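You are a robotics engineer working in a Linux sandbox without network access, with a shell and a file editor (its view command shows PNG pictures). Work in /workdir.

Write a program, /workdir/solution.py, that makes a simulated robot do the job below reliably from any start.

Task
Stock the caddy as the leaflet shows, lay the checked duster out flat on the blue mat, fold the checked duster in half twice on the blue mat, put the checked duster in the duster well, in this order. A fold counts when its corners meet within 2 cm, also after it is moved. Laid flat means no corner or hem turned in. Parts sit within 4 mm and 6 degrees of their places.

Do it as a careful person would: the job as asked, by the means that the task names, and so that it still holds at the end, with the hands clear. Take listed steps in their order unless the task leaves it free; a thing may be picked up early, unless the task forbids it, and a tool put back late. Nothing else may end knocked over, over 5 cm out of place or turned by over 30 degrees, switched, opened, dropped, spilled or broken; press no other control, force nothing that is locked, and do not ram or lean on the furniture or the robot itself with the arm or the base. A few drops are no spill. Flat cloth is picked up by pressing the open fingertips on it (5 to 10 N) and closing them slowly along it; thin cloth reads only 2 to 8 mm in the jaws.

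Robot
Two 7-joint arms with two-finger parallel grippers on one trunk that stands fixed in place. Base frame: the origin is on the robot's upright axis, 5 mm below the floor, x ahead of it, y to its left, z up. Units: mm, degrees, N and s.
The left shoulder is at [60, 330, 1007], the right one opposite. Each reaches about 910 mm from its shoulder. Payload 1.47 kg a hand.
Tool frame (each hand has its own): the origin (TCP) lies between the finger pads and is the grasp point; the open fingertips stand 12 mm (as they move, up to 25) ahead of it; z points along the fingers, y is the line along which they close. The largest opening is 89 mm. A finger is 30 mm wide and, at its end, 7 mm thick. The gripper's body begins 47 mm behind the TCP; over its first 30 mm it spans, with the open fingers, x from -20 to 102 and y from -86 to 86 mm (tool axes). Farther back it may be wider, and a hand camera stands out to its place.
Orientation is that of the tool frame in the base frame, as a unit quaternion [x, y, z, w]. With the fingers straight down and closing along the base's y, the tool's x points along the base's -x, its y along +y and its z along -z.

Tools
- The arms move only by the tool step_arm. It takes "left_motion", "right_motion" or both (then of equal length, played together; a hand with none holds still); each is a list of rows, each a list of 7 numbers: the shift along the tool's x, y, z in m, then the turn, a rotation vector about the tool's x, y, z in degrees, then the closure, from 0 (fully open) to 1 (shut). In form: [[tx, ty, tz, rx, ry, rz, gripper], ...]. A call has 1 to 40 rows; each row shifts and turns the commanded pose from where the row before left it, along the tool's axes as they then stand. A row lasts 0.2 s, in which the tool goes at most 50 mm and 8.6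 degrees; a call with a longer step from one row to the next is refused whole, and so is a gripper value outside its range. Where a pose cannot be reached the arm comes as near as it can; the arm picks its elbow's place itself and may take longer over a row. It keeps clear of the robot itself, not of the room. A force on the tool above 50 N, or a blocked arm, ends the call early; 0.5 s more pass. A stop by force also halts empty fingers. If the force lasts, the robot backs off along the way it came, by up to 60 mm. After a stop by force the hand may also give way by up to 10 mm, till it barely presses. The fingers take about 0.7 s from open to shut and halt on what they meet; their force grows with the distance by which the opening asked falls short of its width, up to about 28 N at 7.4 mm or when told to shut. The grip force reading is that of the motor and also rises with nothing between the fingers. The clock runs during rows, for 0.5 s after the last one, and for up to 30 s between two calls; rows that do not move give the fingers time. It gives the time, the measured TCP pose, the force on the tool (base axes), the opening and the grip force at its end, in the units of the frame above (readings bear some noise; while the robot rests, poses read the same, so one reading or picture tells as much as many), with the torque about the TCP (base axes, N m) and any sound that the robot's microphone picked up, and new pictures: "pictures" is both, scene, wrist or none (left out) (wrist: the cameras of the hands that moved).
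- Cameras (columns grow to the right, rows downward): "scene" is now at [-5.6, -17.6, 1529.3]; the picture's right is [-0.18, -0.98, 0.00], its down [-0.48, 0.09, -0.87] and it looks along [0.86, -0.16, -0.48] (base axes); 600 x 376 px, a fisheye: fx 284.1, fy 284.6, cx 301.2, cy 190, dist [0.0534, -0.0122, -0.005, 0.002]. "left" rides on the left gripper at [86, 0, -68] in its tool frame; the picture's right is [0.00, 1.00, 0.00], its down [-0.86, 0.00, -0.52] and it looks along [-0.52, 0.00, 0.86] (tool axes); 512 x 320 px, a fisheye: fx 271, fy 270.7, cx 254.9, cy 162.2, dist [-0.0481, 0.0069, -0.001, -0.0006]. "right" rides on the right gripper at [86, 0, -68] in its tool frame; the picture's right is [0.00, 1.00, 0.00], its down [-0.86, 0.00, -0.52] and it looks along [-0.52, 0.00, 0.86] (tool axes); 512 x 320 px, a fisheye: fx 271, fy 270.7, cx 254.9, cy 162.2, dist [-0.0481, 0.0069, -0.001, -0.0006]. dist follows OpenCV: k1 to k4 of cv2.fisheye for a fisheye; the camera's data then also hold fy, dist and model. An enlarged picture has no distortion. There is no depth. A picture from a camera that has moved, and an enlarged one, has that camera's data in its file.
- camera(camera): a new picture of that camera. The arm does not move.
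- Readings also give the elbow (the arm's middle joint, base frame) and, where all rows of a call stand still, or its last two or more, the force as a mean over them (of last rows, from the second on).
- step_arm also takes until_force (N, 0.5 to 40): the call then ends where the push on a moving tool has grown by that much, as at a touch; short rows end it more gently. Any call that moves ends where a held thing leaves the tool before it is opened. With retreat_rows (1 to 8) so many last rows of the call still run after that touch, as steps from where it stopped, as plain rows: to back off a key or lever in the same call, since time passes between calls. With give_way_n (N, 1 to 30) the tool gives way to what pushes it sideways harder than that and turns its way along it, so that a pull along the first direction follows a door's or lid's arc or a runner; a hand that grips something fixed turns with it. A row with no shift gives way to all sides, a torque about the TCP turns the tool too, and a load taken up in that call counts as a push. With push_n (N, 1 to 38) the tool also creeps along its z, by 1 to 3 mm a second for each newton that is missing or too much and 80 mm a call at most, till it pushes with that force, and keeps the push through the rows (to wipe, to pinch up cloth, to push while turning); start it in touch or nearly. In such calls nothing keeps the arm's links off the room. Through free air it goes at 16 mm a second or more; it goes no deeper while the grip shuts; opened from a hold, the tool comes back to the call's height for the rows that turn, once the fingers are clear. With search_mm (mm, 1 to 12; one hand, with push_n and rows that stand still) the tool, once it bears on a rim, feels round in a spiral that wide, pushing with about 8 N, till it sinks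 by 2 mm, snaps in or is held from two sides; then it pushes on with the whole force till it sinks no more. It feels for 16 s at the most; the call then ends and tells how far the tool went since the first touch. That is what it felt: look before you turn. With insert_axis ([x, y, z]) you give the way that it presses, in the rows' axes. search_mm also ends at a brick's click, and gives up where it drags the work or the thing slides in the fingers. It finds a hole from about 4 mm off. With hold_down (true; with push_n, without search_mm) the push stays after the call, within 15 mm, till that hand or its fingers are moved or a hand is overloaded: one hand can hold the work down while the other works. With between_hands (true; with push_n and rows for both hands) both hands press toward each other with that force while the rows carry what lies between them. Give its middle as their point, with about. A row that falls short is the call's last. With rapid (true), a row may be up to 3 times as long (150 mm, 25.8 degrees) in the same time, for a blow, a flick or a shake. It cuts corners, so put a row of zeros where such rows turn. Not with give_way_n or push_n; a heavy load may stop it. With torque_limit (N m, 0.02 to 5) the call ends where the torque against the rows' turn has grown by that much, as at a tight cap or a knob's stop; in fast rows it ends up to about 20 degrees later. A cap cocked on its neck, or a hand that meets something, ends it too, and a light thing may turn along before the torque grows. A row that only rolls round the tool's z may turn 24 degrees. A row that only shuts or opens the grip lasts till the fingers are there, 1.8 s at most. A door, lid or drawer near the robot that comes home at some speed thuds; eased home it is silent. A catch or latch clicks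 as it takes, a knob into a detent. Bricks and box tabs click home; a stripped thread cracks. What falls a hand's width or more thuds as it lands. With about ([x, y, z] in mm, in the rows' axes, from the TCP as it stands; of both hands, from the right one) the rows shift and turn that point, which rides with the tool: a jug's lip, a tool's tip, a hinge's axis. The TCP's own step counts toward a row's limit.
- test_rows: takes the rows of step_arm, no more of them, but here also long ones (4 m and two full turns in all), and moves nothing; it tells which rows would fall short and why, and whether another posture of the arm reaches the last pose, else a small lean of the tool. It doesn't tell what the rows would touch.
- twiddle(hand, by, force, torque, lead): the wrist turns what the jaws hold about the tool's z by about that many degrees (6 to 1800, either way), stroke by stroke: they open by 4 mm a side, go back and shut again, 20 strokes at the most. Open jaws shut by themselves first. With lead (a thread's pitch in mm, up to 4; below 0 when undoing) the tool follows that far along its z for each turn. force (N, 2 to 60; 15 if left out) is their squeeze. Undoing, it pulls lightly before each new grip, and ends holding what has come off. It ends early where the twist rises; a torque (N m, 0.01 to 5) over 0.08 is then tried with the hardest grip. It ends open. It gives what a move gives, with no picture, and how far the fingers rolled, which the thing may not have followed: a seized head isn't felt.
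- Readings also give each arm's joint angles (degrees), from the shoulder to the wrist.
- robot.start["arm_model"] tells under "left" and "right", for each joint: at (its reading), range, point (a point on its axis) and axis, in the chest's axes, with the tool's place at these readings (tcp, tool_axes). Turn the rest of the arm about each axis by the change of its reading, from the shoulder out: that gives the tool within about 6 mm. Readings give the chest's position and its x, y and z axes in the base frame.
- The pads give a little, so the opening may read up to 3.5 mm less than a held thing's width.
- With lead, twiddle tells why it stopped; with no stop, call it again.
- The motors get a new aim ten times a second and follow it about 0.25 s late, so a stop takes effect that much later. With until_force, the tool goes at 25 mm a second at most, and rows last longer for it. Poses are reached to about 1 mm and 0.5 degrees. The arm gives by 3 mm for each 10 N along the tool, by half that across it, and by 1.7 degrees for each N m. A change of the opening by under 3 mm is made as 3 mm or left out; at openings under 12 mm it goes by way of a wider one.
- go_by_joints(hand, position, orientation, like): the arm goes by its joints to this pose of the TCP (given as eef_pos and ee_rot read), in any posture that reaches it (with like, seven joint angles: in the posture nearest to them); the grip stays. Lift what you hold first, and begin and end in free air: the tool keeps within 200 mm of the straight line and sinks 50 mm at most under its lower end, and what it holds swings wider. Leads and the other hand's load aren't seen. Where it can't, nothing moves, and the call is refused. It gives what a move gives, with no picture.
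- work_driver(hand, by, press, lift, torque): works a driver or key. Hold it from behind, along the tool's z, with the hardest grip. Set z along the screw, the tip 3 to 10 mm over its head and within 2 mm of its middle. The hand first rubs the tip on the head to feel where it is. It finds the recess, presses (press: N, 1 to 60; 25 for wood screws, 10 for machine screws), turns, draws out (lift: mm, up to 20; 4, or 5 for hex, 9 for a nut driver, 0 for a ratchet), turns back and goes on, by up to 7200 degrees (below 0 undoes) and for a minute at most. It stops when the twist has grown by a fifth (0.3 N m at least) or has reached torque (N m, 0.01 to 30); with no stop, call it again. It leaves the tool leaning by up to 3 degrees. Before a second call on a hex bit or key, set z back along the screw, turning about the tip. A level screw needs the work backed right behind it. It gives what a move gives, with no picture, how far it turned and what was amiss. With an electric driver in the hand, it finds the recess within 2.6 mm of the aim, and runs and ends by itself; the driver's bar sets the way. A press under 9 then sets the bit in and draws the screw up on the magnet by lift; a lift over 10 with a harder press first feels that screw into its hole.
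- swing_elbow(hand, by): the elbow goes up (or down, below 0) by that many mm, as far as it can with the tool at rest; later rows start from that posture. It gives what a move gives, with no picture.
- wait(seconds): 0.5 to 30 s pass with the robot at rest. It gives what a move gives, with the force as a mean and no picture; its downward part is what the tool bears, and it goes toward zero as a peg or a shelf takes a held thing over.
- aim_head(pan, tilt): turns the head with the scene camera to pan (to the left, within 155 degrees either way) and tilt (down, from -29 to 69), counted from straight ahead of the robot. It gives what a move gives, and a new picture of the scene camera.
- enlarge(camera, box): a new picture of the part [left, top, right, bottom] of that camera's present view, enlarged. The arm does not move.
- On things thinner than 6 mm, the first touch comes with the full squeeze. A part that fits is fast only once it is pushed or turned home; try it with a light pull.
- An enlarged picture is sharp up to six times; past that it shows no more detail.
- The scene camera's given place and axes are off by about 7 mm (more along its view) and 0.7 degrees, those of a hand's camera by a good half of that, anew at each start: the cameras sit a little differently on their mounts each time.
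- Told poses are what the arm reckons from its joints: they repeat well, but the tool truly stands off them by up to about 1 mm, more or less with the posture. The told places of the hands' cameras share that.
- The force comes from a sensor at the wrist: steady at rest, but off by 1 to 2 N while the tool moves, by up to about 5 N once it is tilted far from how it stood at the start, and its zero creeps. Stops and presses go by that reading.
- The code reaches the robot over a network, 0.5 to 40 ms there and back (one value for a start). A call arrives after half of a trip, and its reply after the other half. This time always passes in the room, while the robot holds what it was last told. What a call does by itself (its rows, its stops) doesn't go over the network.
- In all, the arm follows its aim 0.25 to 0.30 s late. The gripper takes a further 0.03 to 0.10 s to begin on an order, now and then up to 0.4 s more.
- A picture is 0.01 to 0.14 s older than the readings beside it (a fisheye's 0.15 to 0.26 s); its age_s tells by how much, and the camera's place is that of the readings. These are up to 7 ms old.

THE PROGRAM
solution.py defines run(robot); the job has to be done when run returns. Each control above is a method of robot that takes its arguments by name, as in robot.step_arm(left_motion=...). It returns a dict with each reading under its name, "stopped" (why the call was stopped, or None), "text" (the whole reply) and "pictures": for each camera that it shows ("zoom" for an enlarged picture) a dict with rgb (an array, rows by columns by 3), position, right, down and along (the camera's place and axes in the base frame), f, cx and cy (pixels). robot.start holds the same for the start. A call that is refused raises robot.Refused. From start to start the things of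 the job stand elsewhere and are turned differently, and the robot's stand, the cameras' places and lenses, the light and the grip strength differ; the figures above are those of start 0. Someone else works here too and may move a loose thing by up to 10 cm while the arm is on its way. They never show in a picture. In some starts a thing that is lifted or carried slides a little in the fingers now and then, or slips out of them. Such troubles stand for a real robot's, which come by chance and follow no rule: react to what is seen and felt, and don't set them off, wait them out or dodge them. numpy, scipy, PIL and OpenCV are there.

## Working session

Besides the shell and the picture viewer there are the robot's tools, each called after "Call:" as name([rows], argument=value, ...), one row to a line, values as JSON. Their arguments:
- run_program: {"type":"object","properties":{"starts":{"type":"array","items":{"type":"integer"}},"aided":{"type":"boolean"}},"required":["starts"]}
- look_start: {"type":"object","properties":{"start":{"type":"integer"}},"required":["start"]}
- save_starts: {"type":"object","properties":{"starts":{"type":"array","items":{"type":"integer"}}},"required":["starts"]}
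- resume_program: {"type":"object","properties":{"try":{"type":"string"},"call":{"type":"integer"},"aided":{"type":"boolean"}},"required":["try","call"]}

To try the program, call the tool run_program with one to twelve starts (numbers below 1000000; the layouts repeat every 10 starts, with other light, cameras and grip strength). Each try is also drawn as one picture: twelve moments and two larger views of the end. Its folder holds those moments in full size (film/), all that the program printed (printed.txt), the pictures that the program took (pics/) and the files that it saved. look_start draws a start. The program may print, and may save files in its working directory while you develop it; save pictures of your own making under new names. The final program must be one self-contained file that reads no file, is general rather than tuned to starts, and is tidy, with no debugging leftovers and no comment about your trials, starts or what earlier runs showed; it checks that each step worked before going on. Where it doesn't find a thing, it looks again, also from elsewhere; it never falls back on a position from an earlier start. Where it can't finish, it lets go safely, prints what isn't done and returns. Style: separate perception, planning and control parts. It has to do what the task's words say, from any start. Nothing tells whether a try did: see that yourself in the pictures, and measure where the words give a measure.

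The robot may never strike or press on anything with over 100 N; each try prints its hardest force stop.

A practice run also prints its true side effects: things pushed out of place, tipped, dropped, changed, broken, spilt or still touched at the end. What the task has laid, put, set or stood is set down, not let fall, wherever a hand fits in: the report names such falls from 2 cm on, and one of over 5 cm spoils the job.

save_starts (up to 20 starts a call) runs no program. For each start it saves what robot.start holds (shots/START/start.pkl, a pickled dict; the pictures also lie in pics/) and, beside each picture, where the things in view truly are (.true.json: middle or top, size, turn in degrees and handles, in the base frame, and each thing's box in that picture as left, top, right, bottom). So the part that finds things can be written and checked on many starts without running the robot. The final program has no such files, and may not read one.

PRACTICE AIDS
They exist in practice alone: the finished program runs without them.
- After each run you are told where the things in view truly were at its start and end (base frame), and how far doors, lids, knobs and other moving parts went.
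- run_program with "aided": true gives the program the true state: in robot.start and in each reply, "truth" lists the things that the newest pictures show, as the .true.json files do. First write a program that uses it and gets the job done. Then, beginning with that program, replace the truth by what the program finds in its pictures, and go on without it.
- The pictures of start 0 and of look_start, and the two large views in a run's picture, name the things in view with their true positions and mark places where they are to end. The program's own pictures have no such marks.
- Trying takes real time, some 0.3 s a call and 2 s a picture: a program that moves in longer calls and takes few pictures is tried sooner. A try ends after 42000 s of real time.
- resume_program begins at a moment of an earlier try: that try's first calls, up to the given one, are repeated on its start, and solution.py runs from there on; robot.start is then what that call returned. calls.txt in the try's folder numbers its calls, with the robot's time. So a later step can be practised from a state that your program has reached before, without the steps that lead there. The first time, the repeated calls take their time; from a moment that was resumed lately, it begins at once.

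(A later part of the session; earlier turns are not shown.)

```bash
cd /workdir && wc -l src/* && ls exp tmp | head -120
```

```text
    86 src/dev.py
    85 src/explib.py
   195 src/p1_base.py
   194 src/p2_models.py
   262 src/p3_see.py
   260 src/p4_parts.py
   181 src/p5_cloth.py
   143 src/p6_plan.py
   162 src/p75_clothplan.py
   142 src/p7_partplan.py
   175 src/p8_control.py
    77 src/p90_site.py
   196 src/p92_stock.py
   317 src/p94_duster.py
  2475 total
exp:
cl.py
cl2.py
cl3.py
cq.py
e1.py
e2.py
e3.py
e4.py
e5.py
e6.py
e7.py
e8.py
e9.py
f1.py
f2.py
g1.py
g2.py
g3.py
g4.py
g5.py
i1.py
i2.py
k1.py
mini.py
r1.py
r2.py
r3.py
r4.py
r5.py
r6.py
r7.py
r8.py
r9.py
rl.py
s1.py
s2.py
z.py
z_face.py

tmp:
a.png
an.py
an2.py
an3.py
an4.py
b.png
c.py
c1.py
c2.py
cal.pkl
cal10.pkl
cal2.pkl
cal3.pkl
cc.py
d1.py
ds.py
fe.py
fe2.py
fe3.py
fe4.py
fe5.py
g.py
k.py
lf.py
m.py
m2.py
m3.py
o.py
o1
o2
p.py
p10.png
p11.png
p16.png
p2.py
p2.sh
p3.py
p3.sh
pp.sh
q.py
scenes.png
site.py
st.py
sub.py
t.py
t2.py
t5.py
v.py
```

```bash
cd /workdir && cat src/p94_duster.py
```

```text
# ======================================================================================
# The job: the duster
# ======================================================================================

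TIP_DEPTH, DEEP_DEPTH, SHARP_CORNER = 18, 28, 15
ONTO_MAT = ((-200, 165), (-160, 118), (-95, 50), (-40, 22), (0, 4))
OVER_EDGE = ((-230, 175), (-230, 80), (-160, 45), (-40, 22), (0, 4))


class ClothHandler:
    """Looks at the duster, pinches it and lets it go."""

    def __init__(self, site):
        self.site, self.arms, self.mat = site, site.arms, site.mat
        self.ahead, self.left = site.mat.R[:, 0], site.mat.R[:, 1]
        sheet = self.look()
        self.warmth, foot = sheet.warmth, leaflet_foot(sheet.view, self.mat)
        self.relief = site.relief([box.placed(self.mat) for box in leaflet_boxes(foot)])
        # Where its far left corner is to lie (in the mat's frame): as nearly between the arms as the mat allows.
        self.far_hem = min(115, foot - 40)
        self.left_hem = float(np.clip(100 - self.mat.p[1], 100, 215))
        log("foot", foot, self.far_hem, self.left_hem)  # DEV

    def outline_in(self, view):
        return Silhouette(view, self.mat * Pose([-6, -4, 0]), MAT_SIZE / 2 + [7, 10])

    def look(self, hands=HANDS):
        """The duster on the mat, seen from the head with these hands out of the way."""
        self.arms.park({hand: CLEAR_OF_MAT[hand] for hand in hands})
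        DEV["tag"] = "s"  # DEV
        sheet = self.outline_in(self.site.cameras.look("scene", self.mat.p, 300))
        log_cloth(self, sheet)  # DEV
        return sheet

    def refind(self, hand, tip, reach=35):
        found = self.outline_in(self.site.cameras.look(hand, tip.p, 65 + reach)).refind(tip, reach)
        if found is None:
            raise Trouble("the duster has been moved")
        return found

    def approach(self, paths):
        """Moves these hands, while a hand that has nothing to do goes out of their way."""
        idle = {hand: CLEAR_OF_MAT[hand] for hand in HANDS if self.arms.closure[hand] < 1
                and norm(self.arms.pose(hand).p - CLEAR_OF_MAT[hand].p) > 10}
        self.arms.travel({**idle, **paths}, settle=3)

    def peek(self, tip):
        """Finds a tip with the nearer hand's camera from straight above, where its height does not matter."""
        hand = min(HANDS, key=lambda side: abs(norm(tip.p - SHOULDERS[side]) - 650))
        self.arms.closure[hand] = 0.0
        self.approach({hand: peek_pose(hand, tip.p)})
        DEV["tag"] = "peek"  # DEV
        return self.refind(hand, tip)

    def hover(self, pinches):
        for hand, pinch in pinches.items():
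            self.arms.closure[hand] = closure_for(pinch.opening)
        self.approach({hand: pinch.pose.shifted(160 * UP) for hand, pinch in pinches.items()})
        self.arms.move({hand: pinch.pose.shifted(PINCH_HOVER * UP) for hand, pinch in pinches.items()}, settle=3)

    def stroke(self, pinches, force, opening):
        """Sets the fingertips down and moves them along the cloth to this opening, all hands at once."""
        arms = self.arms
        for hand, pinch in pinches.items():
            arms.closure[hand] = closure_for(pinch.opening)
        arms.move({hand: [pinch.pose.shifted(rise * UP - pinch.shift) for rise in (35, 9)]
                   for hand, pinch in pinches.items()}, speed=90)
        for hand in pinches:
            arms.touch(hand, arms.pose(hand).shifted(-25 * UP), 3, speed=12)
        arms.press_and_grip({hand: pinch.shift for hand, pinch in pinches.items()}, force, opening)
        forces = [arms.force(hand) for hand in pinches]  # DEV
        arms.lift(pinches, 14, 60)
        log("gather" if opening == 0 else "smooth", DEV["n"], [(h, self.mat.local(p.point)[:2], tool_coordinates(h, p.pose)[3:].round(), p.opening, arms.opening(h)) for h, p in pinches.items()], forces)  # DEV

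    def gather(self, pinches):
        self.stroke(pinches, 7, 0)

    def take(self, pinches, reach=35):
        """Pinches tips one after the other, each where the hand's camera finds it."""
        self.hover(pinches)
        for hand, pinch in pinches.items():
            for deeper in (0, 4, 9, 16):
                DEV["tag"] = "hover"  # DEV
                aimed = pinch.aimed_at(self.refind(hand, pinch.tip, reach), deeper)
                self.gather({hand: aimed})
                if self.arms.opening(hand) > DOUBLED_CLOTH:
                    break
                self.arms.move({hand: aimed.pose.shifted(6 * UP)}, speed=60)
                self.arms.grip({hand: aimed.opening})
                self.arms.move({hand: pinch.pose.shifted(PINCH_HOVER * UP)}, speed=120, settle=3)
            else:
                raise Trouble("the duster could not be pinched")

    def lay_down(self, paths, speed):
        """Follows the paths, lets go at their ends and rises."""
        self.arms.move(paths, speed=speed, loaded=True)
        log_truth(self, "down")  # DEV
        self.arms.grip({hand: RELEASE_OPENING for hand in paths})
        self.arms.lift(paths, 30, 50)
        self.arms.lift(paths, 150, 200)

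    def let_go(self):
        """Lowers whatever the hands still hold onto the mat, opens them and raises them."""
        arms, paths = self.arms, {}
        arms.aims.clear()
        for hand in HANDS:
            if arms.closure[hand] == 1 and arms.opening(hand) > 0.5:
                pose = arms.pose(hand)
                place = self.mat(np.clip(self.mat.local(pose.p), [-120, -200, 0], [self.far_hem, 200, 35]))
                paths[hand] = [within_reach(hand, Pose(p, pose.R)) for p in (at_height(place, pose.p[2]), place)]
        if paths:
            arms.play(arms.rows_along(paths, 80))
        arms.grip({hand: 30 for hand in HANDS})
        arms.lift([hand for hand in HANDS if arms.pose(hand).p[2] < self.mat.p[2] + 200], 170, 120)


class Spreader(ClothHandler):
    """Turns the heap into a flat square."""

    def spread(self):
        """Lays the duster out until it lies flat and true; gives its corners."""
        for attempt in range(10):
            sheet, corners = self.look(), None
            DEV["depth"] = int(DEV["rng"].choice([19, 24, 30]))  # DEV
            try:
                if sheet.lies_open():
                    sheet, corners = self.smooth_corners(sheet)
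                    if corners and self.suits_folding(corners, 12 + attempt):
                        return corners
                pinches, yaws = self.take_hem(sheet, corners) or self.draw_out(sheet, 180 + 60 * np.sin(2 * attempt))
                self.lay_out(pinches, yaws, self.stretch(pinches, yaws))
            except Trouble:
                log("TROUBLE", traceback.format_exc().splitlines()[-1])  # DEV
                self.let_go()
        raise Trouble("the duster does not lie flat")

    def smooth_corners(self, sheet):
        """Measures the corners closely and smooths blunt ones; gives the sheet and, if all of them show, the corners."""
        for tolerance in (8, 10, np.inf):
            try:
                corners = [self.peek(corner) for corner in sheet.corners]
            except Trouble:
                return sheet, None
            log("peek", DEV["n"], [(self.mat.local(t.p)[:2].round(), round(t.bluntness)) for t in corners])  # DEV
            blunt = [corner for corner in corners if corner.bluntness > tolerance]
            if not blunt:
                return sheet, corners
            for corner in blunt:
                self.smooth(corner)
            sheet = self.look()

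    def smooth(self, corner):
        """Strokes a corner outward with opening fingers, if a hand can get there."""
        start = corner.p + 30 * corner.inward
        options = [option for hand in HANDS for option in smoothing_options(hand, start, -corner.inward, self.relief)]
        if options:
            strokes = choose([options])
            self.hover(strokes)
            self.stroke(strokes, 5, SMOOTHING_SPAN)
            self.arms.lift(strokes, 150, 200)

    def suits_folding(self, corners, tolerance):
        places = self.mat.local([corner.p for corner in corners])
        log("misfit", fold_misfit(places))  # DEV
        return (max(corner.bluntness for corner in corners) <= SHARP_CORNER and fold_misfit(places) < tolerance
                and np.all(np.abs(places[:, :2]) < MAT_SIZE / 2) and abs(heading(places[2] - places[3])) < 15)

    def draw_out(self, sheet, side):
        """Lifts the heap by its tip on this side and trails it across the mat; the left hand takes the trailing end."""
        pinches = choose([tip_options("right", sheet.extreme(toward(side)), DEEP_DEPTH, self.relief)])
        stations = [(pinches["right"].point + 180 * UP, pinches["right"].yaw),
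                    *((self.mat([-60, y, z]), -30) for y, z in ((190, 390), (165, 340), (20, 150), (-60, 85)))]
        path = plan_route(pinches, {"right": stations}, self.relief)["right"]
        self.take(pinches, reach=60)
        self.arms.move({"right": path[:2]}, speed=180, settle=4)
        self.arms.move({"right": path[2:]}, speed=140)
        tail = self.look(["left"]).extreme(self.left)
        left = choose([tip_options("left", tail, DEEP_DEPTH, self.relief), [Option("right", path[-1], 0)]],
                      rises=(0, PINCH_HOVER, 160))["left"]
        self.take({"left": left}, reach=60)
        return {"left": left, **pinches}, {"left": -45, "right": 45}

    def take_hem(self, sheet, corners):
        """Pinches the two tips that most likely are the ends of a hem, if there are any within reach.

        Gives the pinches and how each is to be turned. Once all corners show, the blunter ones are left to trail.
        """
        if sheet.share < 0.42:
            return None
        if corners:
            pairs = [(-(a.bluntness + b.bluntness) / 30, (a, b)) for a, b in zip(corners, corners[1:] + corners[:1])]
        else:
            pairs = [(sheet.hem_likeness(a, b), (a, b)) for a, b in itertools.combinations(sheet.tips(), 2)
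                     if norm(a.p - b.p) > 130]
        plans = []
        for merit, pair in sorted(pairs, key=lambda scored: -scored[0])[:5]:
            for tips in (dict(zip(HANDS, pair)), dict(zip(HANDS, pair[::-1]))):
                line = unit(tips["left"].p - tips["right"].p)
                face = np.sign(np.cross(line, sheet.middle - tips["right"].p)[2])
                goals = {hand: Tip(self.mat([self.far_hem, y, 0]), face * unit(-self.ahead + side * self.left))
                         for hand, y, side in (("left", self.left_hem, -1), ("right", self.left_hem - DUSTER_SIZE, 1))}
                if line @ self.left > -0.3:
                    with contextlib.suppress(Trouble):
                        pinches = choose([tip_options(hand, tip, DEV["depth"] if tip.trueness > 0.55 else DEEP_DEPTH,
                                                      self.relief, goals[hand]) for hand, tip in tips.items()],
                                         rises=(0, -PINCH_HOVER))
                        cost = sum(pinch.cost for pinch in pinches.values()) / 500 - 0.1 * line @ self.left
                        plans.append((merit - cost, pinches, goals))
                        log("   pair", [(self.mat.local(t.p)[:2].round(), t.trueness) for t in tips.values()], merit, cost)  # DEV
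        if not plans:
            return None
        _, pinches, goals = max(plans, key=lambda plan: plan[0])
        self.take(pinches, reach=50)
        return pinches, {hand: pinches[hand].yaw_for(goal.inward, goal.p) for hand, goal in goals.items()}

    def stretch(self, pinches, yaws):
        """Lifts the cloth and draws the hands apart until it is taut; gives the width between them."""
        held = {hand: self.arms.pose(hand)(pinch.pose.local(pinch.point)) for hand, pinch in pinches.items()}
        slack = np.clip(norm(held["left"] - held["right"]), 130, 215)
        stations = {}
        for hand, y in (("left", 185), ("right", 185 - slack)):
            low, high = at_height(held[hand], self.mat.p[2] + 110), self.mat([-80, y, 310])
            yaw = tool_coordinates(hand, self.arms.pose(hand))[3]
            stations[hand] = [(low + share * (high - low), yaw + share * (yaws[hand] - yaw)) for share in (0.1, 0.5, 1)]
        paths = plan_route(pinches, stations, self.relief)
        self.arms.move(paths, speed=160, loaded=True)
        self.arms.touch("right", paths["right"][-1].shifted((slack - 420) * self.left), 2.5)
        width = norm(self.arms.pose("left")([0, 0, 25]) - self.arms.pose("right")([0, 0, 25]))
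        log("width", width, self.arms.force("right"), [self.arms.opening(h) for h in HANDS])  # DEV
        if min(map(self.arms.opening, HANDS)) < 1:
            raise Trouble("the duster slipped out of the fingers")
        return width

    def lay_out(self, pinches, yaws, width):
        """Lets the cloth hang in front of the table and draws it over the edge onto the mat."""
        inset = norm(pinches["left"].point - pinches["left"].tip.p) / np.sqrt(2)
        end = self.far_hem - inset - np.interp(width, (285, 335), (0, 45))
        left = min(max(self.left_hem - inset, width - 205), 215)
        stations = {hand: [(self.mat([x, min(left, y) + offset, z]), yaws[hand]) for x, y, z in
                           ((-250, 180, 295), (-250, 180, 200), (-150, 190, 90), (end - 40, 215, 22), (end, 215, 4))]
                    for hand, offset in (("left", 0), ("right", 4 - width))}
        self.lay_down(plan_route(pinches, stations, self.relief), 140)


class Duster(Spreader):
    """Folds the flat duster by lifting it along the line of each fold, and stows it."""

    def carry(self, pinches, paths, least_opening):
        self.hover(pinches)
        self.stroke(pinches, 9 if len(pinches) == 2 else 5, 0)
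        record(self, "pinched", pinches)  # DEV
        if min(map(self.arms.opening, pinches)) < least_opening:
            raise Trouble("the fingers did not catch all layers of the duster")
        self.lay_down(paths, 90)

    def fold_once(self, corners):
        """Leaves a strip that runs away from the robot, with its open side to the left."""
        right, left = (corners[0].p + corners[1].p) / 2, (corners[2].p + corners[3].p) / 2
        line = unit(left - right)
        shift = DEV["shift1"] * self.ahead
        ends = {"left": left - 4 * line + shift, "right": right + 4 * line + shift}
        goal = self.mat * Pose([-30, np.clip(-100 - self.mat.p[1], -40, 25), 0], turn_z(-90))
        self.carry(*plan_fold(ends, DEV["op1"], goal, ONTO_MAT, {"left": 0, "right": 0}, self.relief), DOUBLED_CLOTH)
        strip = self.look()
        record(self, "F1", strip)  # DEV
        if not (0.46 < strip.share < 0.6 and strip.raggedness() < 18):
            raise Trouble("the first fold went wrong")
        return strip

    def fold_again(self, strip):
        corners = [corner.p for corner in strip.corners]
        line = unit(np.cross(UP, corners[1] + corners[2] - corners[0] - corners[3]))
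        shift = -DEV["shift2"] * self.ahead * (1 if DEV["mode"] == "edge" else 1)
        ends = {"left": (corners[2] + corners[3]) / 2 - 16 * line + shift, "right": (corners[0] + corners[1]) / 2 + 7 * line + shift}
        if DEV["mode"] == "edge":
            goal, slope, roll = self.mat * Pose([-5, self.mat.local(strip.middle)[1] + 60, 0], turn_z(15)), OVER_EDGE, 0
        else:
            goal, slope, roll = self.mat * Pose([-30, np.clip(40 - self.mat.p[1], 100, 200), 0], turn_z(90)), ONTO_MAT, 48
        self.carry(*plan_fold(ends, DEV["op2"], goal, slope, {"left": roll, "right": 0}, self.relief), FOUR_LAYERS)
        square = self.look()
        record(self, "F2", square)  # DEV
        if not (0.22 < square.share < 0.32 and square.raggedness() < 18):
            raise Trouble("the second fold went wrong")
        return square

    def view_from_above(self, point):
        self.arms.closure["left"] = 0.0
        self.approach({"left": peek_pose("left", point)})
        DEV["tag"] = "top"  # DEV
        return self.site.cameras.look("left", point, 140)

    def stow(self, square):
        square = self.outline_in(self.view_from_above(square.middle))
        first, second = (corner.p for corner in (square.corners[1:3] if DEV["mode"] == "edge" else square.corners[2:]))
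        self.carry(*plan_stowing((first + second) / 2, unit(np.cross(UP, second - first)), self.site.caddy, self.relief), FOUR_LAYERS)
        square = Silhouette(self.view_from_above(self.site.caddy.p), self.site.caddy, (WELL_SIZE / 2,) * 2)
        record(self, "WELL", square)  # DEV

    def fetch(self):
        """Brings the duster back to the mat, if it lies in the well or on the way there."""
        if self.look().share > 0.12:
            return
        self.arms.park(PARKED)
        frame = self.site.caddy * Pose([-30, -100, 5])
        sheet = Silhouette(self.site.cameras.look("scene", frame.p, 300), frame, (190, 210), 0.72 * self.warmth)
        for point in sheet.inner_points():
            point = point - self.relief.clearance(point[None]) * UP
            options = [pinch for way in range(0, 180, 45) for pinch in pinch_options("left", point, toward(way), 40, self.relief)]
            if options:
                break
        else:
            raise Trouble("the duster was not found")
        pinches = choose([options])
        line = [point + 360 * UP, *(self.mat([-60, y, z]) for y, z in ((180, 370), (150, 200), (40, 20)))]
        self.carry(pinches, plan_route(pinches, {"left": [(p, pinches["left"].yaw) for p in line]}, self.relief), 0.5)
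```

```bash
cd /workdir && cat src/p1_base.py src/p5_cloth.py
```

```text
"""Stock a blackboard caddy, then spread, fold and stow the checked duster.

Lengths are in mm and angles in degrees, in the robot's base frame unless said otherwise.
The file has five parts: models of the things, perception, planning, control and the job.
"""
import contextlib
import functools
import itertools
from dataclasses import dataclass, replace

import cv2
import numpy as np
from scipy import ndimage
from scipy.spatial.transform import Rotation

# ======================================================================================
# Geometry and models of the things
# ======================================================================================

UP = np.array([0.0, 0.0, 1.0])
HANDS = ("left", "right")


class Trouble(Exception):
    """A step did not work out as planned."""


def vec(*values):
    return np.array(values, float)


def norm(v):
    return np.linalg.norm(v, axis=-1)


def unit(v):
    v = np.asarray(v, float)
    return v / np.maximum(norm(v), 1e-9)[..., None]


def wrap(angle, period=360.0):
    return (angle + period / 2) % period - period / 2


def heading(v):
    return float(np.degrees(np.arctan2(v[1], v[0])))


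def toward(angle):
    """The level unit vector with this heading."""
    return vec(np.cos(np.radians(angle)), np.sin(np.radians(angle)), 0)


def at_height(point, z):
    return vec(point[0], point[1], z)


def turn(rotvec):
    return cv2.Rodrigues(np.radians(np.asarray(rotvec, float)))[0]


def turn_z(angle):
    return turn([0, 0, angle])


def angle_between(a, b):
    """The angle between two rotation matrices."""
    return float(np.degrees(np.arccos(np.clip((np.trace(a.T @ b) - 1) / 2, -1, 1))))


class Pose:
    """A rigid frame: origin p and axes R (columns). Calling it maps points out of the frame."""

    def __init__(self, p=(0, 0, 0), R=None):
        self.p = np.array(p, float)
        self.R = np.eye(3) if R is None else np.array(R, float)

    def __call__(self, points):
        return np.asarray(points, float) @ self.R.T + self.p

    def __mul__(self, other):
        return Pose(self(other.p), self.R @ other.R)

    def local(self, points):
        return (np.asarray(points, float) - self.p) @ self.R

    def inverse(self):
        return Pose(-self.p @ self.R, self.R.T)

    def shifted(self, shift):
        return Pose(self.p + shift, self.R)

    def nudged(self, change):
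        """This frame after a shift and a turn (six numbers) along its own axes."""
        return self * Pose(change[:3], turn(change[3:]))

    def slid(self, change):
        """This frame after a shift along the base's axes and a turn about the vertical."""
        return Pose(self.p + change[:3], turn_z(change[3]) @ self.R)

    @property
    def yaw(self):
        return heading(self.R[:, 0])


@dataclass
class Box:
    pose: Pose
    size: np.ndarray
    kind: str = ""

    @staticmethod
    def spanning(xs, ys, zs, kind=""):
        span = np.array([xs, ys, zs], float)
        return Box(Pose(span.mean(1)), np.ptp(span, axis=1), kind)

    def placed(self, frame):
        return Box(frame * self.pose, self.size, self.kind)

    def corners(self):
        return self.pose(np.array(list(itertools.product((-0.5, 0.5), repeat=3))) * self.size)

    def distance(self, points):
        """Signed distance of points from the surface, negative inside."""
        out = np.abs(self.pose.local(points)) - self.size / 2
        return norm(np.maximum(out, 0)) + np.minimum(out.max(-1), 0)

    def hit(self, origin, rays):
        """How far each ray runs before it enters the box; infinite where it misses."""
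        start, way = self.pose.local(origin), rays @ self.pose.R
        way = np.where(np.abs(way) < 1e-9, 1e-9, way)
        a, b = (-self.size / 2 - start) / way, (self.size / 2 - start) / way
        enter, leave = np.minimum(a, b).max(-1), np.maximum(a, b).min(-1)
        return np.where((enter < leave) & (enter > 0), enter, np.inf)

    def edge_points(self, spacing):
        """Points along the twelve edges, and the edges' directions there."""
        points, directions = [], []
        for axis in range(3):
            count = max(1, int(self.size[axis] / spacing))
            for signs in itertools.product((-0.5, 0.5), repeat=2):
                row = np.tile(np.insert(signs, axis, 0.0), (count, 1))
                row[:, axis] = (np.arange(count) + 1) / (count + 1) - 0.5
                points.append(row * self.size)
                directions.append(np.tile(self.pose.R[:, axis], (count, 1)))
        return self.pose(np.vstack(points)), np.vstack(directions)

    def face_points(self, spacing):
        """Points spread over the six faces, and the outward directions there."""
        points, normals = [], []
        for axis, side in itertools.product(range(3), (-1, 1)):
            spans = [np.linspace(-s / 2, s / 2, 2 * max(int(s / spacing), 1) + 1)[1::2] for s in self.size]
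            spans[axis] = [side * self.size[axis] / 2]
            points.append(np.array(list(itertools.product(*spans))))
            normals.append(np.tile(side * self.pose.R[:, axis], (len(points[-1]), 1)))
        return self.pose(np.vstack(points)), np.vstack(normals)


@dataclass
class Rim:
    """A level rectangle that shows as an edge: its inside (sign 1) or outside (-1) has the mark."""
    centre: tuple
    size: tuple
    mark: str
    sign: int = 1
    leeway: float = 0.03
    sides: tuple = ((0, -1), (1, -1), (1, 1), (0, 1))

    def points(self):
        """Points along the sides, and the outward directions there."""
        points, outward = [], []
        for axis, side in self.sides:
            length = self.size[1 - axis]
            row = np.zeros((int(1.5 * np.sqrt(length)), 3))
            row[:, axis] = side * self.size[axis] / 2
            row[:, 1 - axis] = np.linspace(-1, 1, len(row)) * (length / 2 - 5)
            points.append(row + self.centre)
            outward.append(np.tile(side * np.eye(3)[axis], (len(row), 1)))
        return np.vstack(points), np.vstack(outward)


@dataclass
class Model:
    """A thing that lies level: its boxes, how much each of their colours tells, and its rims."""
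    boxes: list
    weights: dict
    rims: list


def walls(centre, inner, thickness, height, kind):
    """The four walls round a rectangular pocket."""
    (x, y), a, b, t = centre, inner[0] / 2, inner[1] / 2, thickness
    return ([Box.spanning((x + s * a, x + s * (a + t)), (y - b - t, y + b + t), (0, height), kind) for s in (-1, 1)]
            + [Box.spanning((x - a, x + a), (y + s * b, y + s * (b + t)), (0, height), kind) for s in (-1, 1)])



# ======================================================================================
# Perception: the duster
# ======================================================================================

@dataclass
class Tip:
    """A pointed place of the duster's outline, and the direction into the cloth.

    bluntness is how much is missing of a square point; trueness is how well the checks there suit a corner.
    """
    p: np.ndarray
    inward: np.ndarray
    bluntness: float = 0.0
    trueness: float = 1.0


class Silhouette:
    """The duster as a view shows it on a level plane, drawn with one pixel per mm.

    It is looked for within half (x, y) of the frame's origin, where nothing else has so much warmth of colour.
    """

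    def __init__(self, view, frame, half, least_warmth=0.25):
        self.view, self.frame, self.half = view, frame, np.asarray(half, float)
        self.rgb = view.plan(view.rgb, frame.shifted(2 * UP), self.half, 1.0)
        red, green, blue = cv2.split(cv2.GaussianBlur(self.rgb, (0, 0), 0.9))
        warmth = (red - blue - 3) / (red + blue + 1)
        warm = (warmth > least_warmth) & (red > 0.8 * green)
        warm = cv2.morphologyEx(warm.astype(np.uint8), cv2.MORPH_OPEN, np.ones((3, 3), np.uint8))
        warm = cv2.morphologyEx(warm, cv2.MORPH_CLOSE, cv2.getStructuringElement(cv2.MORPH_ELLIPSE, (9, 9)))
        contours = cv2.findContours(warm, cv2.RETR_EXTERNAL, cv2.CHAIN_APPROX_NONE)[0]
        contour = max(contours, key=cv2.contourArea, default=np.zeros((1, 1, 2), np.int32))
        self.share = cv2.contourArea(contour) / DUSTER_SIZE ** 2
        self.mask = cv2.drawContours(np.zeros_like(warm), [contour], -1, 1, -1)
        self.warmth = float(np.median(warmth[self.mask > 0]))
        self.outline = self.points_at(even_loop(contour[:, 0].astype(float)))
        self.middle = self.outline.mean(0)
        self.weave = weave_directions(green / (red + 1), self.mask)
        self.checks = red_lines(green / (red + 1), self.mask)

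    def points_at(self, pixels):
        return self.frame(np.insert(pixels[..., ::-1] - self.half, 2, 0, axis=-1))

    def pixels_at(self, points):
        return (self.frame.local(points)[..., :2] + self.half)[..., ::-1]

    def tip_at(self, index):
        ahead, behind = (self.outline[(index + s * np.arange(20, 45)) % len(self.outline)].mean(0) for s in (1, -1))
        point = self.outline[index]
        return Tip(point, unit(np.cross(UP, unit(ahead - point) - unit(behind - point))),
                   trueness=self.corner_likeness(point, heading(ahead - point), heading(behind - point)))

    def corner_likeness(self, point, first, second):
        """How well the red lines match those of a corner whose hems leave point with about these headings."""
        grid = np.array(list(itertools.product(np.arange(5, 76, 2.5), repeat=2)))
        weights = np.exp(-norm(grid / 78) ** 2)
        weights /= weights.sum()

        def standardised(values):
            values = values - (values @ weights)[..., None]
            return values / np.sqrt(values ** 2 @ weights + 1e-4)[..., None]

        ideal = standardised(np.exp(-(wrap(grid - CHECK_MARGIN, CHECK_PITCH) / 5.6) ** 2).max(1))
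        grids = grid + np.array(list(itertools.product(range(-8, 9, 4), repeat=2)))[:, None]
        hems = [[toward(first + a), toward(second + b)] for a, b in itertools.product((-10, 0, 10), repeat=2)]
        seen = sample(self.checks, self.pixels_at(point + grids @ np.array(hems)[:, None]))
        return float((standardised(seen) * ideal @ weights).max())

    def tips(self, arm=22):
        """The places where the outline turns outward by more than 30 degrees."""
        ahead, behind = (unit(np.roll(self.outline, -k, 0) - self.outline) for k in (arm, -arm))
        bend = np.degrees(np.arctan2(np.cross(-behind, ahead)[:, 2], np.sum(-behind * ahead, -1)))
        peaks = np.flatnonzero((bend > 30) & (bend == ndimage.maximum_filter1d(bend, 2 * arm, mode="wrap")))
        return [self.tip_at(index) for index in peaks]

    def extreme(self, way):
        return self.tip_at((self.outline @ way).argmax())

    def inner_points(self):
        """Points well within the outline, the innermost first."""
        depths = cv2.distanceTransform(self.mask, cv2.DIST_L2, 3)[::12, ::12]
        return self.points_at(12.0 * np.argwhere(depths > 12)[np.argsort(-depths[depths > 12]), ::-1])

    def refind(self, tip, reach):
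        """The tip as this view shows it: the outline's outermost point near there, or None."""
        offset = self.outline - tip.p
        outward = -offset @ tip.inward - 0.3 * np.abs(offset @ np.cross(UP, tip.inward))
        best = np.where(norm(offset) < reach + 5, outward, -np.inf).argmax()
        if norm(offset[best]) >= reach:
            return None
        depths = np.arange(25, 50, 2.0)
        across = self.outline[best] + depths[:, None, None] * tip.inward + np.outer(range(-90, 91), np.cross(UP, tip.inward))
        widths = sample(self.mask.astype(np.float32), self.pixels_at(across)).sum(1)
        return Tip(self.outline[best], tip.inward, float(np.median(widths / 2 - depths)))

    def corners(self):
        """The corners of the four-sided figure that fits the outline: near right, far right, far left, near left."""
        points = self.frame.local(self.outline)[:, :2].astype(np.float32)
        quad = cv2.boxPoints(cv2.minAreaRect(points))
        quad = quad[::-1] if cv2.contourArea(quad, oriented=True) < 0 else quad
        for _ in range(3):
            lines = [fit_side(points, a, b) for a, b in zip(quad, np.roll(quad, -1, 0))]
            crossings = np.cross(np.roll(lines, 1, 0), lines)
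            if np.abs(crossings[:, 2]).min() > 0.5:
                quad = crossings[:, :2] / crossings[:, 2:]
        quad = self.frame(np.insert(np.roll(quad, -quad.sum(1).argmin(), 0), 2, 0, axis=1))
        return [Tip(q, unit(unit(a - q) + unit(b - q))) for q, a, b in zip(quad, np.roll(quad, 1, 0), np.roll(quad, -1, 0))]

    def sides(self):
        """The lengths of the right, far, left and near side."""
        quad = np.array([corner.p for corner in self.corners])
        return norm(np.roll(quad, -1, 0) - quad)

    def gaps(self, points):
        """How far points lie from the outline."""
        return norm(np.asarray(points)[:, None] - self.outline[::2]).min(1)

    def raggedness(self):
        """The greatest distance from the sides of the four-sided figure to the outline."""
        quad = np.array([corner.p for corner in self.corners])
        return float(self.gaps(np.linspace(quad, np.roll(quad, -1, 0), 30)[3:-3].reshape(-1, 3)).max())

    def lies_open(self):
        """A hem that is turned in shortens two sides, or leaves a bay in the outline."""
        return self.share > 0.95 and self.sides().min() > DUSTER_SIZE - 12 and self.raggedness() < 12

    def hem_likeness(self, a, b):
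        """How well the stretch between two tips passes for a whole hem: from corner to corner along the checks."""
        length, line = norm(b.p - a.p), np.linspace(a.p, b.p, 60)
        inward = unit(np.cross(UP, b.p - a.p))
        inward *= np.sign(inward @ (self.middle - a.p))
        weave = sample(self.weave, self.pixels_at(line[:, None] + np.arange(8, 50, 2)[:, None] * inward)).reshape(-1, 2)
        aligned = weave.sum(0) @ toward(4 * (heading(b.p - a.p) - self.frame.yaw))[:2] / (norm(weave).sum() + 1e-9)
        depths = (self.outline - a.p) @ inward
        jutting = np.ptp(self.outline[depths < 60] @ unit(b.p - a.p)) - length - depths.min()
        return (2 * (a.trueness + b.trueness) + 1.2 * aligned - jutting / 70
                + min(length, DUSTER_SIZE) / 150 - max(length - DUSTER_SIZE - 15, 0) / 16)


def even_loop(pixels):
    """A closed contour, smoothed and spaced by one pixel; it runs anticlockwise as seen from above."""
    smooth = ndimage.gaussian_filter1d(pixels, 1.5, axis=0, mode="wrap")
    if cv2.contourArea(smooth.astype(np.float32), oriented=True) > 0:
        smooth = smooth[::-1]
    closed = np.vstack([smooth, smooth[:1]])
    along = np.r_[0, np.cumsum(norm(np.diff(closed, axis=0)))]
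    return np.stack([np.interp(np.arange(max(along[-1], 1)), along, values) for values in closed.T], -1)


def fit_side(points, a, b):
    """The line (in homogeneous form) through the points along the middle of the stretch from a to b."""
    way = unit(b - a)
    along, across = (points - a) @ way / max(norm(b - a), 1), (points - a) @ [-way[1], way[0]]
    near = points[(np.abs(along - 0.5) < 0.36) & (np.abs(across) < 45)]
    dx, dy, x, y = cv2.fitLine(near, cv2.DIST_HUBER, 0, 0.01, 0.01).ravel() if len(near) > 10 else (*way, *a)
    return vec(-dy, dx, x * dy - y * dx)


def weave_directions(greenness, mask):
    """For each pixel a vector at four times the heading of the red lines there, as long as they are strong."""
    slope = ndimage.gaussian_filter(greenness, 1.5, order=(1, 0)) + 1j * ndimage.gaussian_filter(greenness, 1.5, order=(0, 1))
    fourfold = slope ** 4 / (np.abs(slope) ** 2 + 1e-12) * cv2.erode(mask, np.ones((11, 11), np.uint8))
    return np.dstack([fourfold.real, fourfold.imag]).astype(np.float32)


def red_lines(greenness, mask):
    """For each pixel of the cloth how red it is, from 0 on the yellow ground to 1 on the lines."""
    inside = cv2.erode(mask, np.ones((5, 5), np.uint8)) > 0
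    red, yellow = np.percentile(greenness[inside] if inside.any() else greenness, [4, 60])
    redness = np.clip((yellow - greenness) / (yellow - red + 1e-6), 0, 1) * inside
    return cv2.GaussianBlur(redness.astype(np.float32), (0, 0), 2.5)


def leaflet_foot(view, mat):
    """How far back (x in its frame) the mat is free of the leaflet."""
    white = view.plan(view.likeness("white"), mat, MAT_SIZE / 2 - [0, 6], 1.0) > 0.5
    covered = ndimage.binary_opening(white, np.ones((5, 15))).any(1)
    return min([x for x in np.flatnonzero(covered) - MAT_SIZE[0] / 2 if x > 120], default=MAT_SIZE[0] / 2)
```

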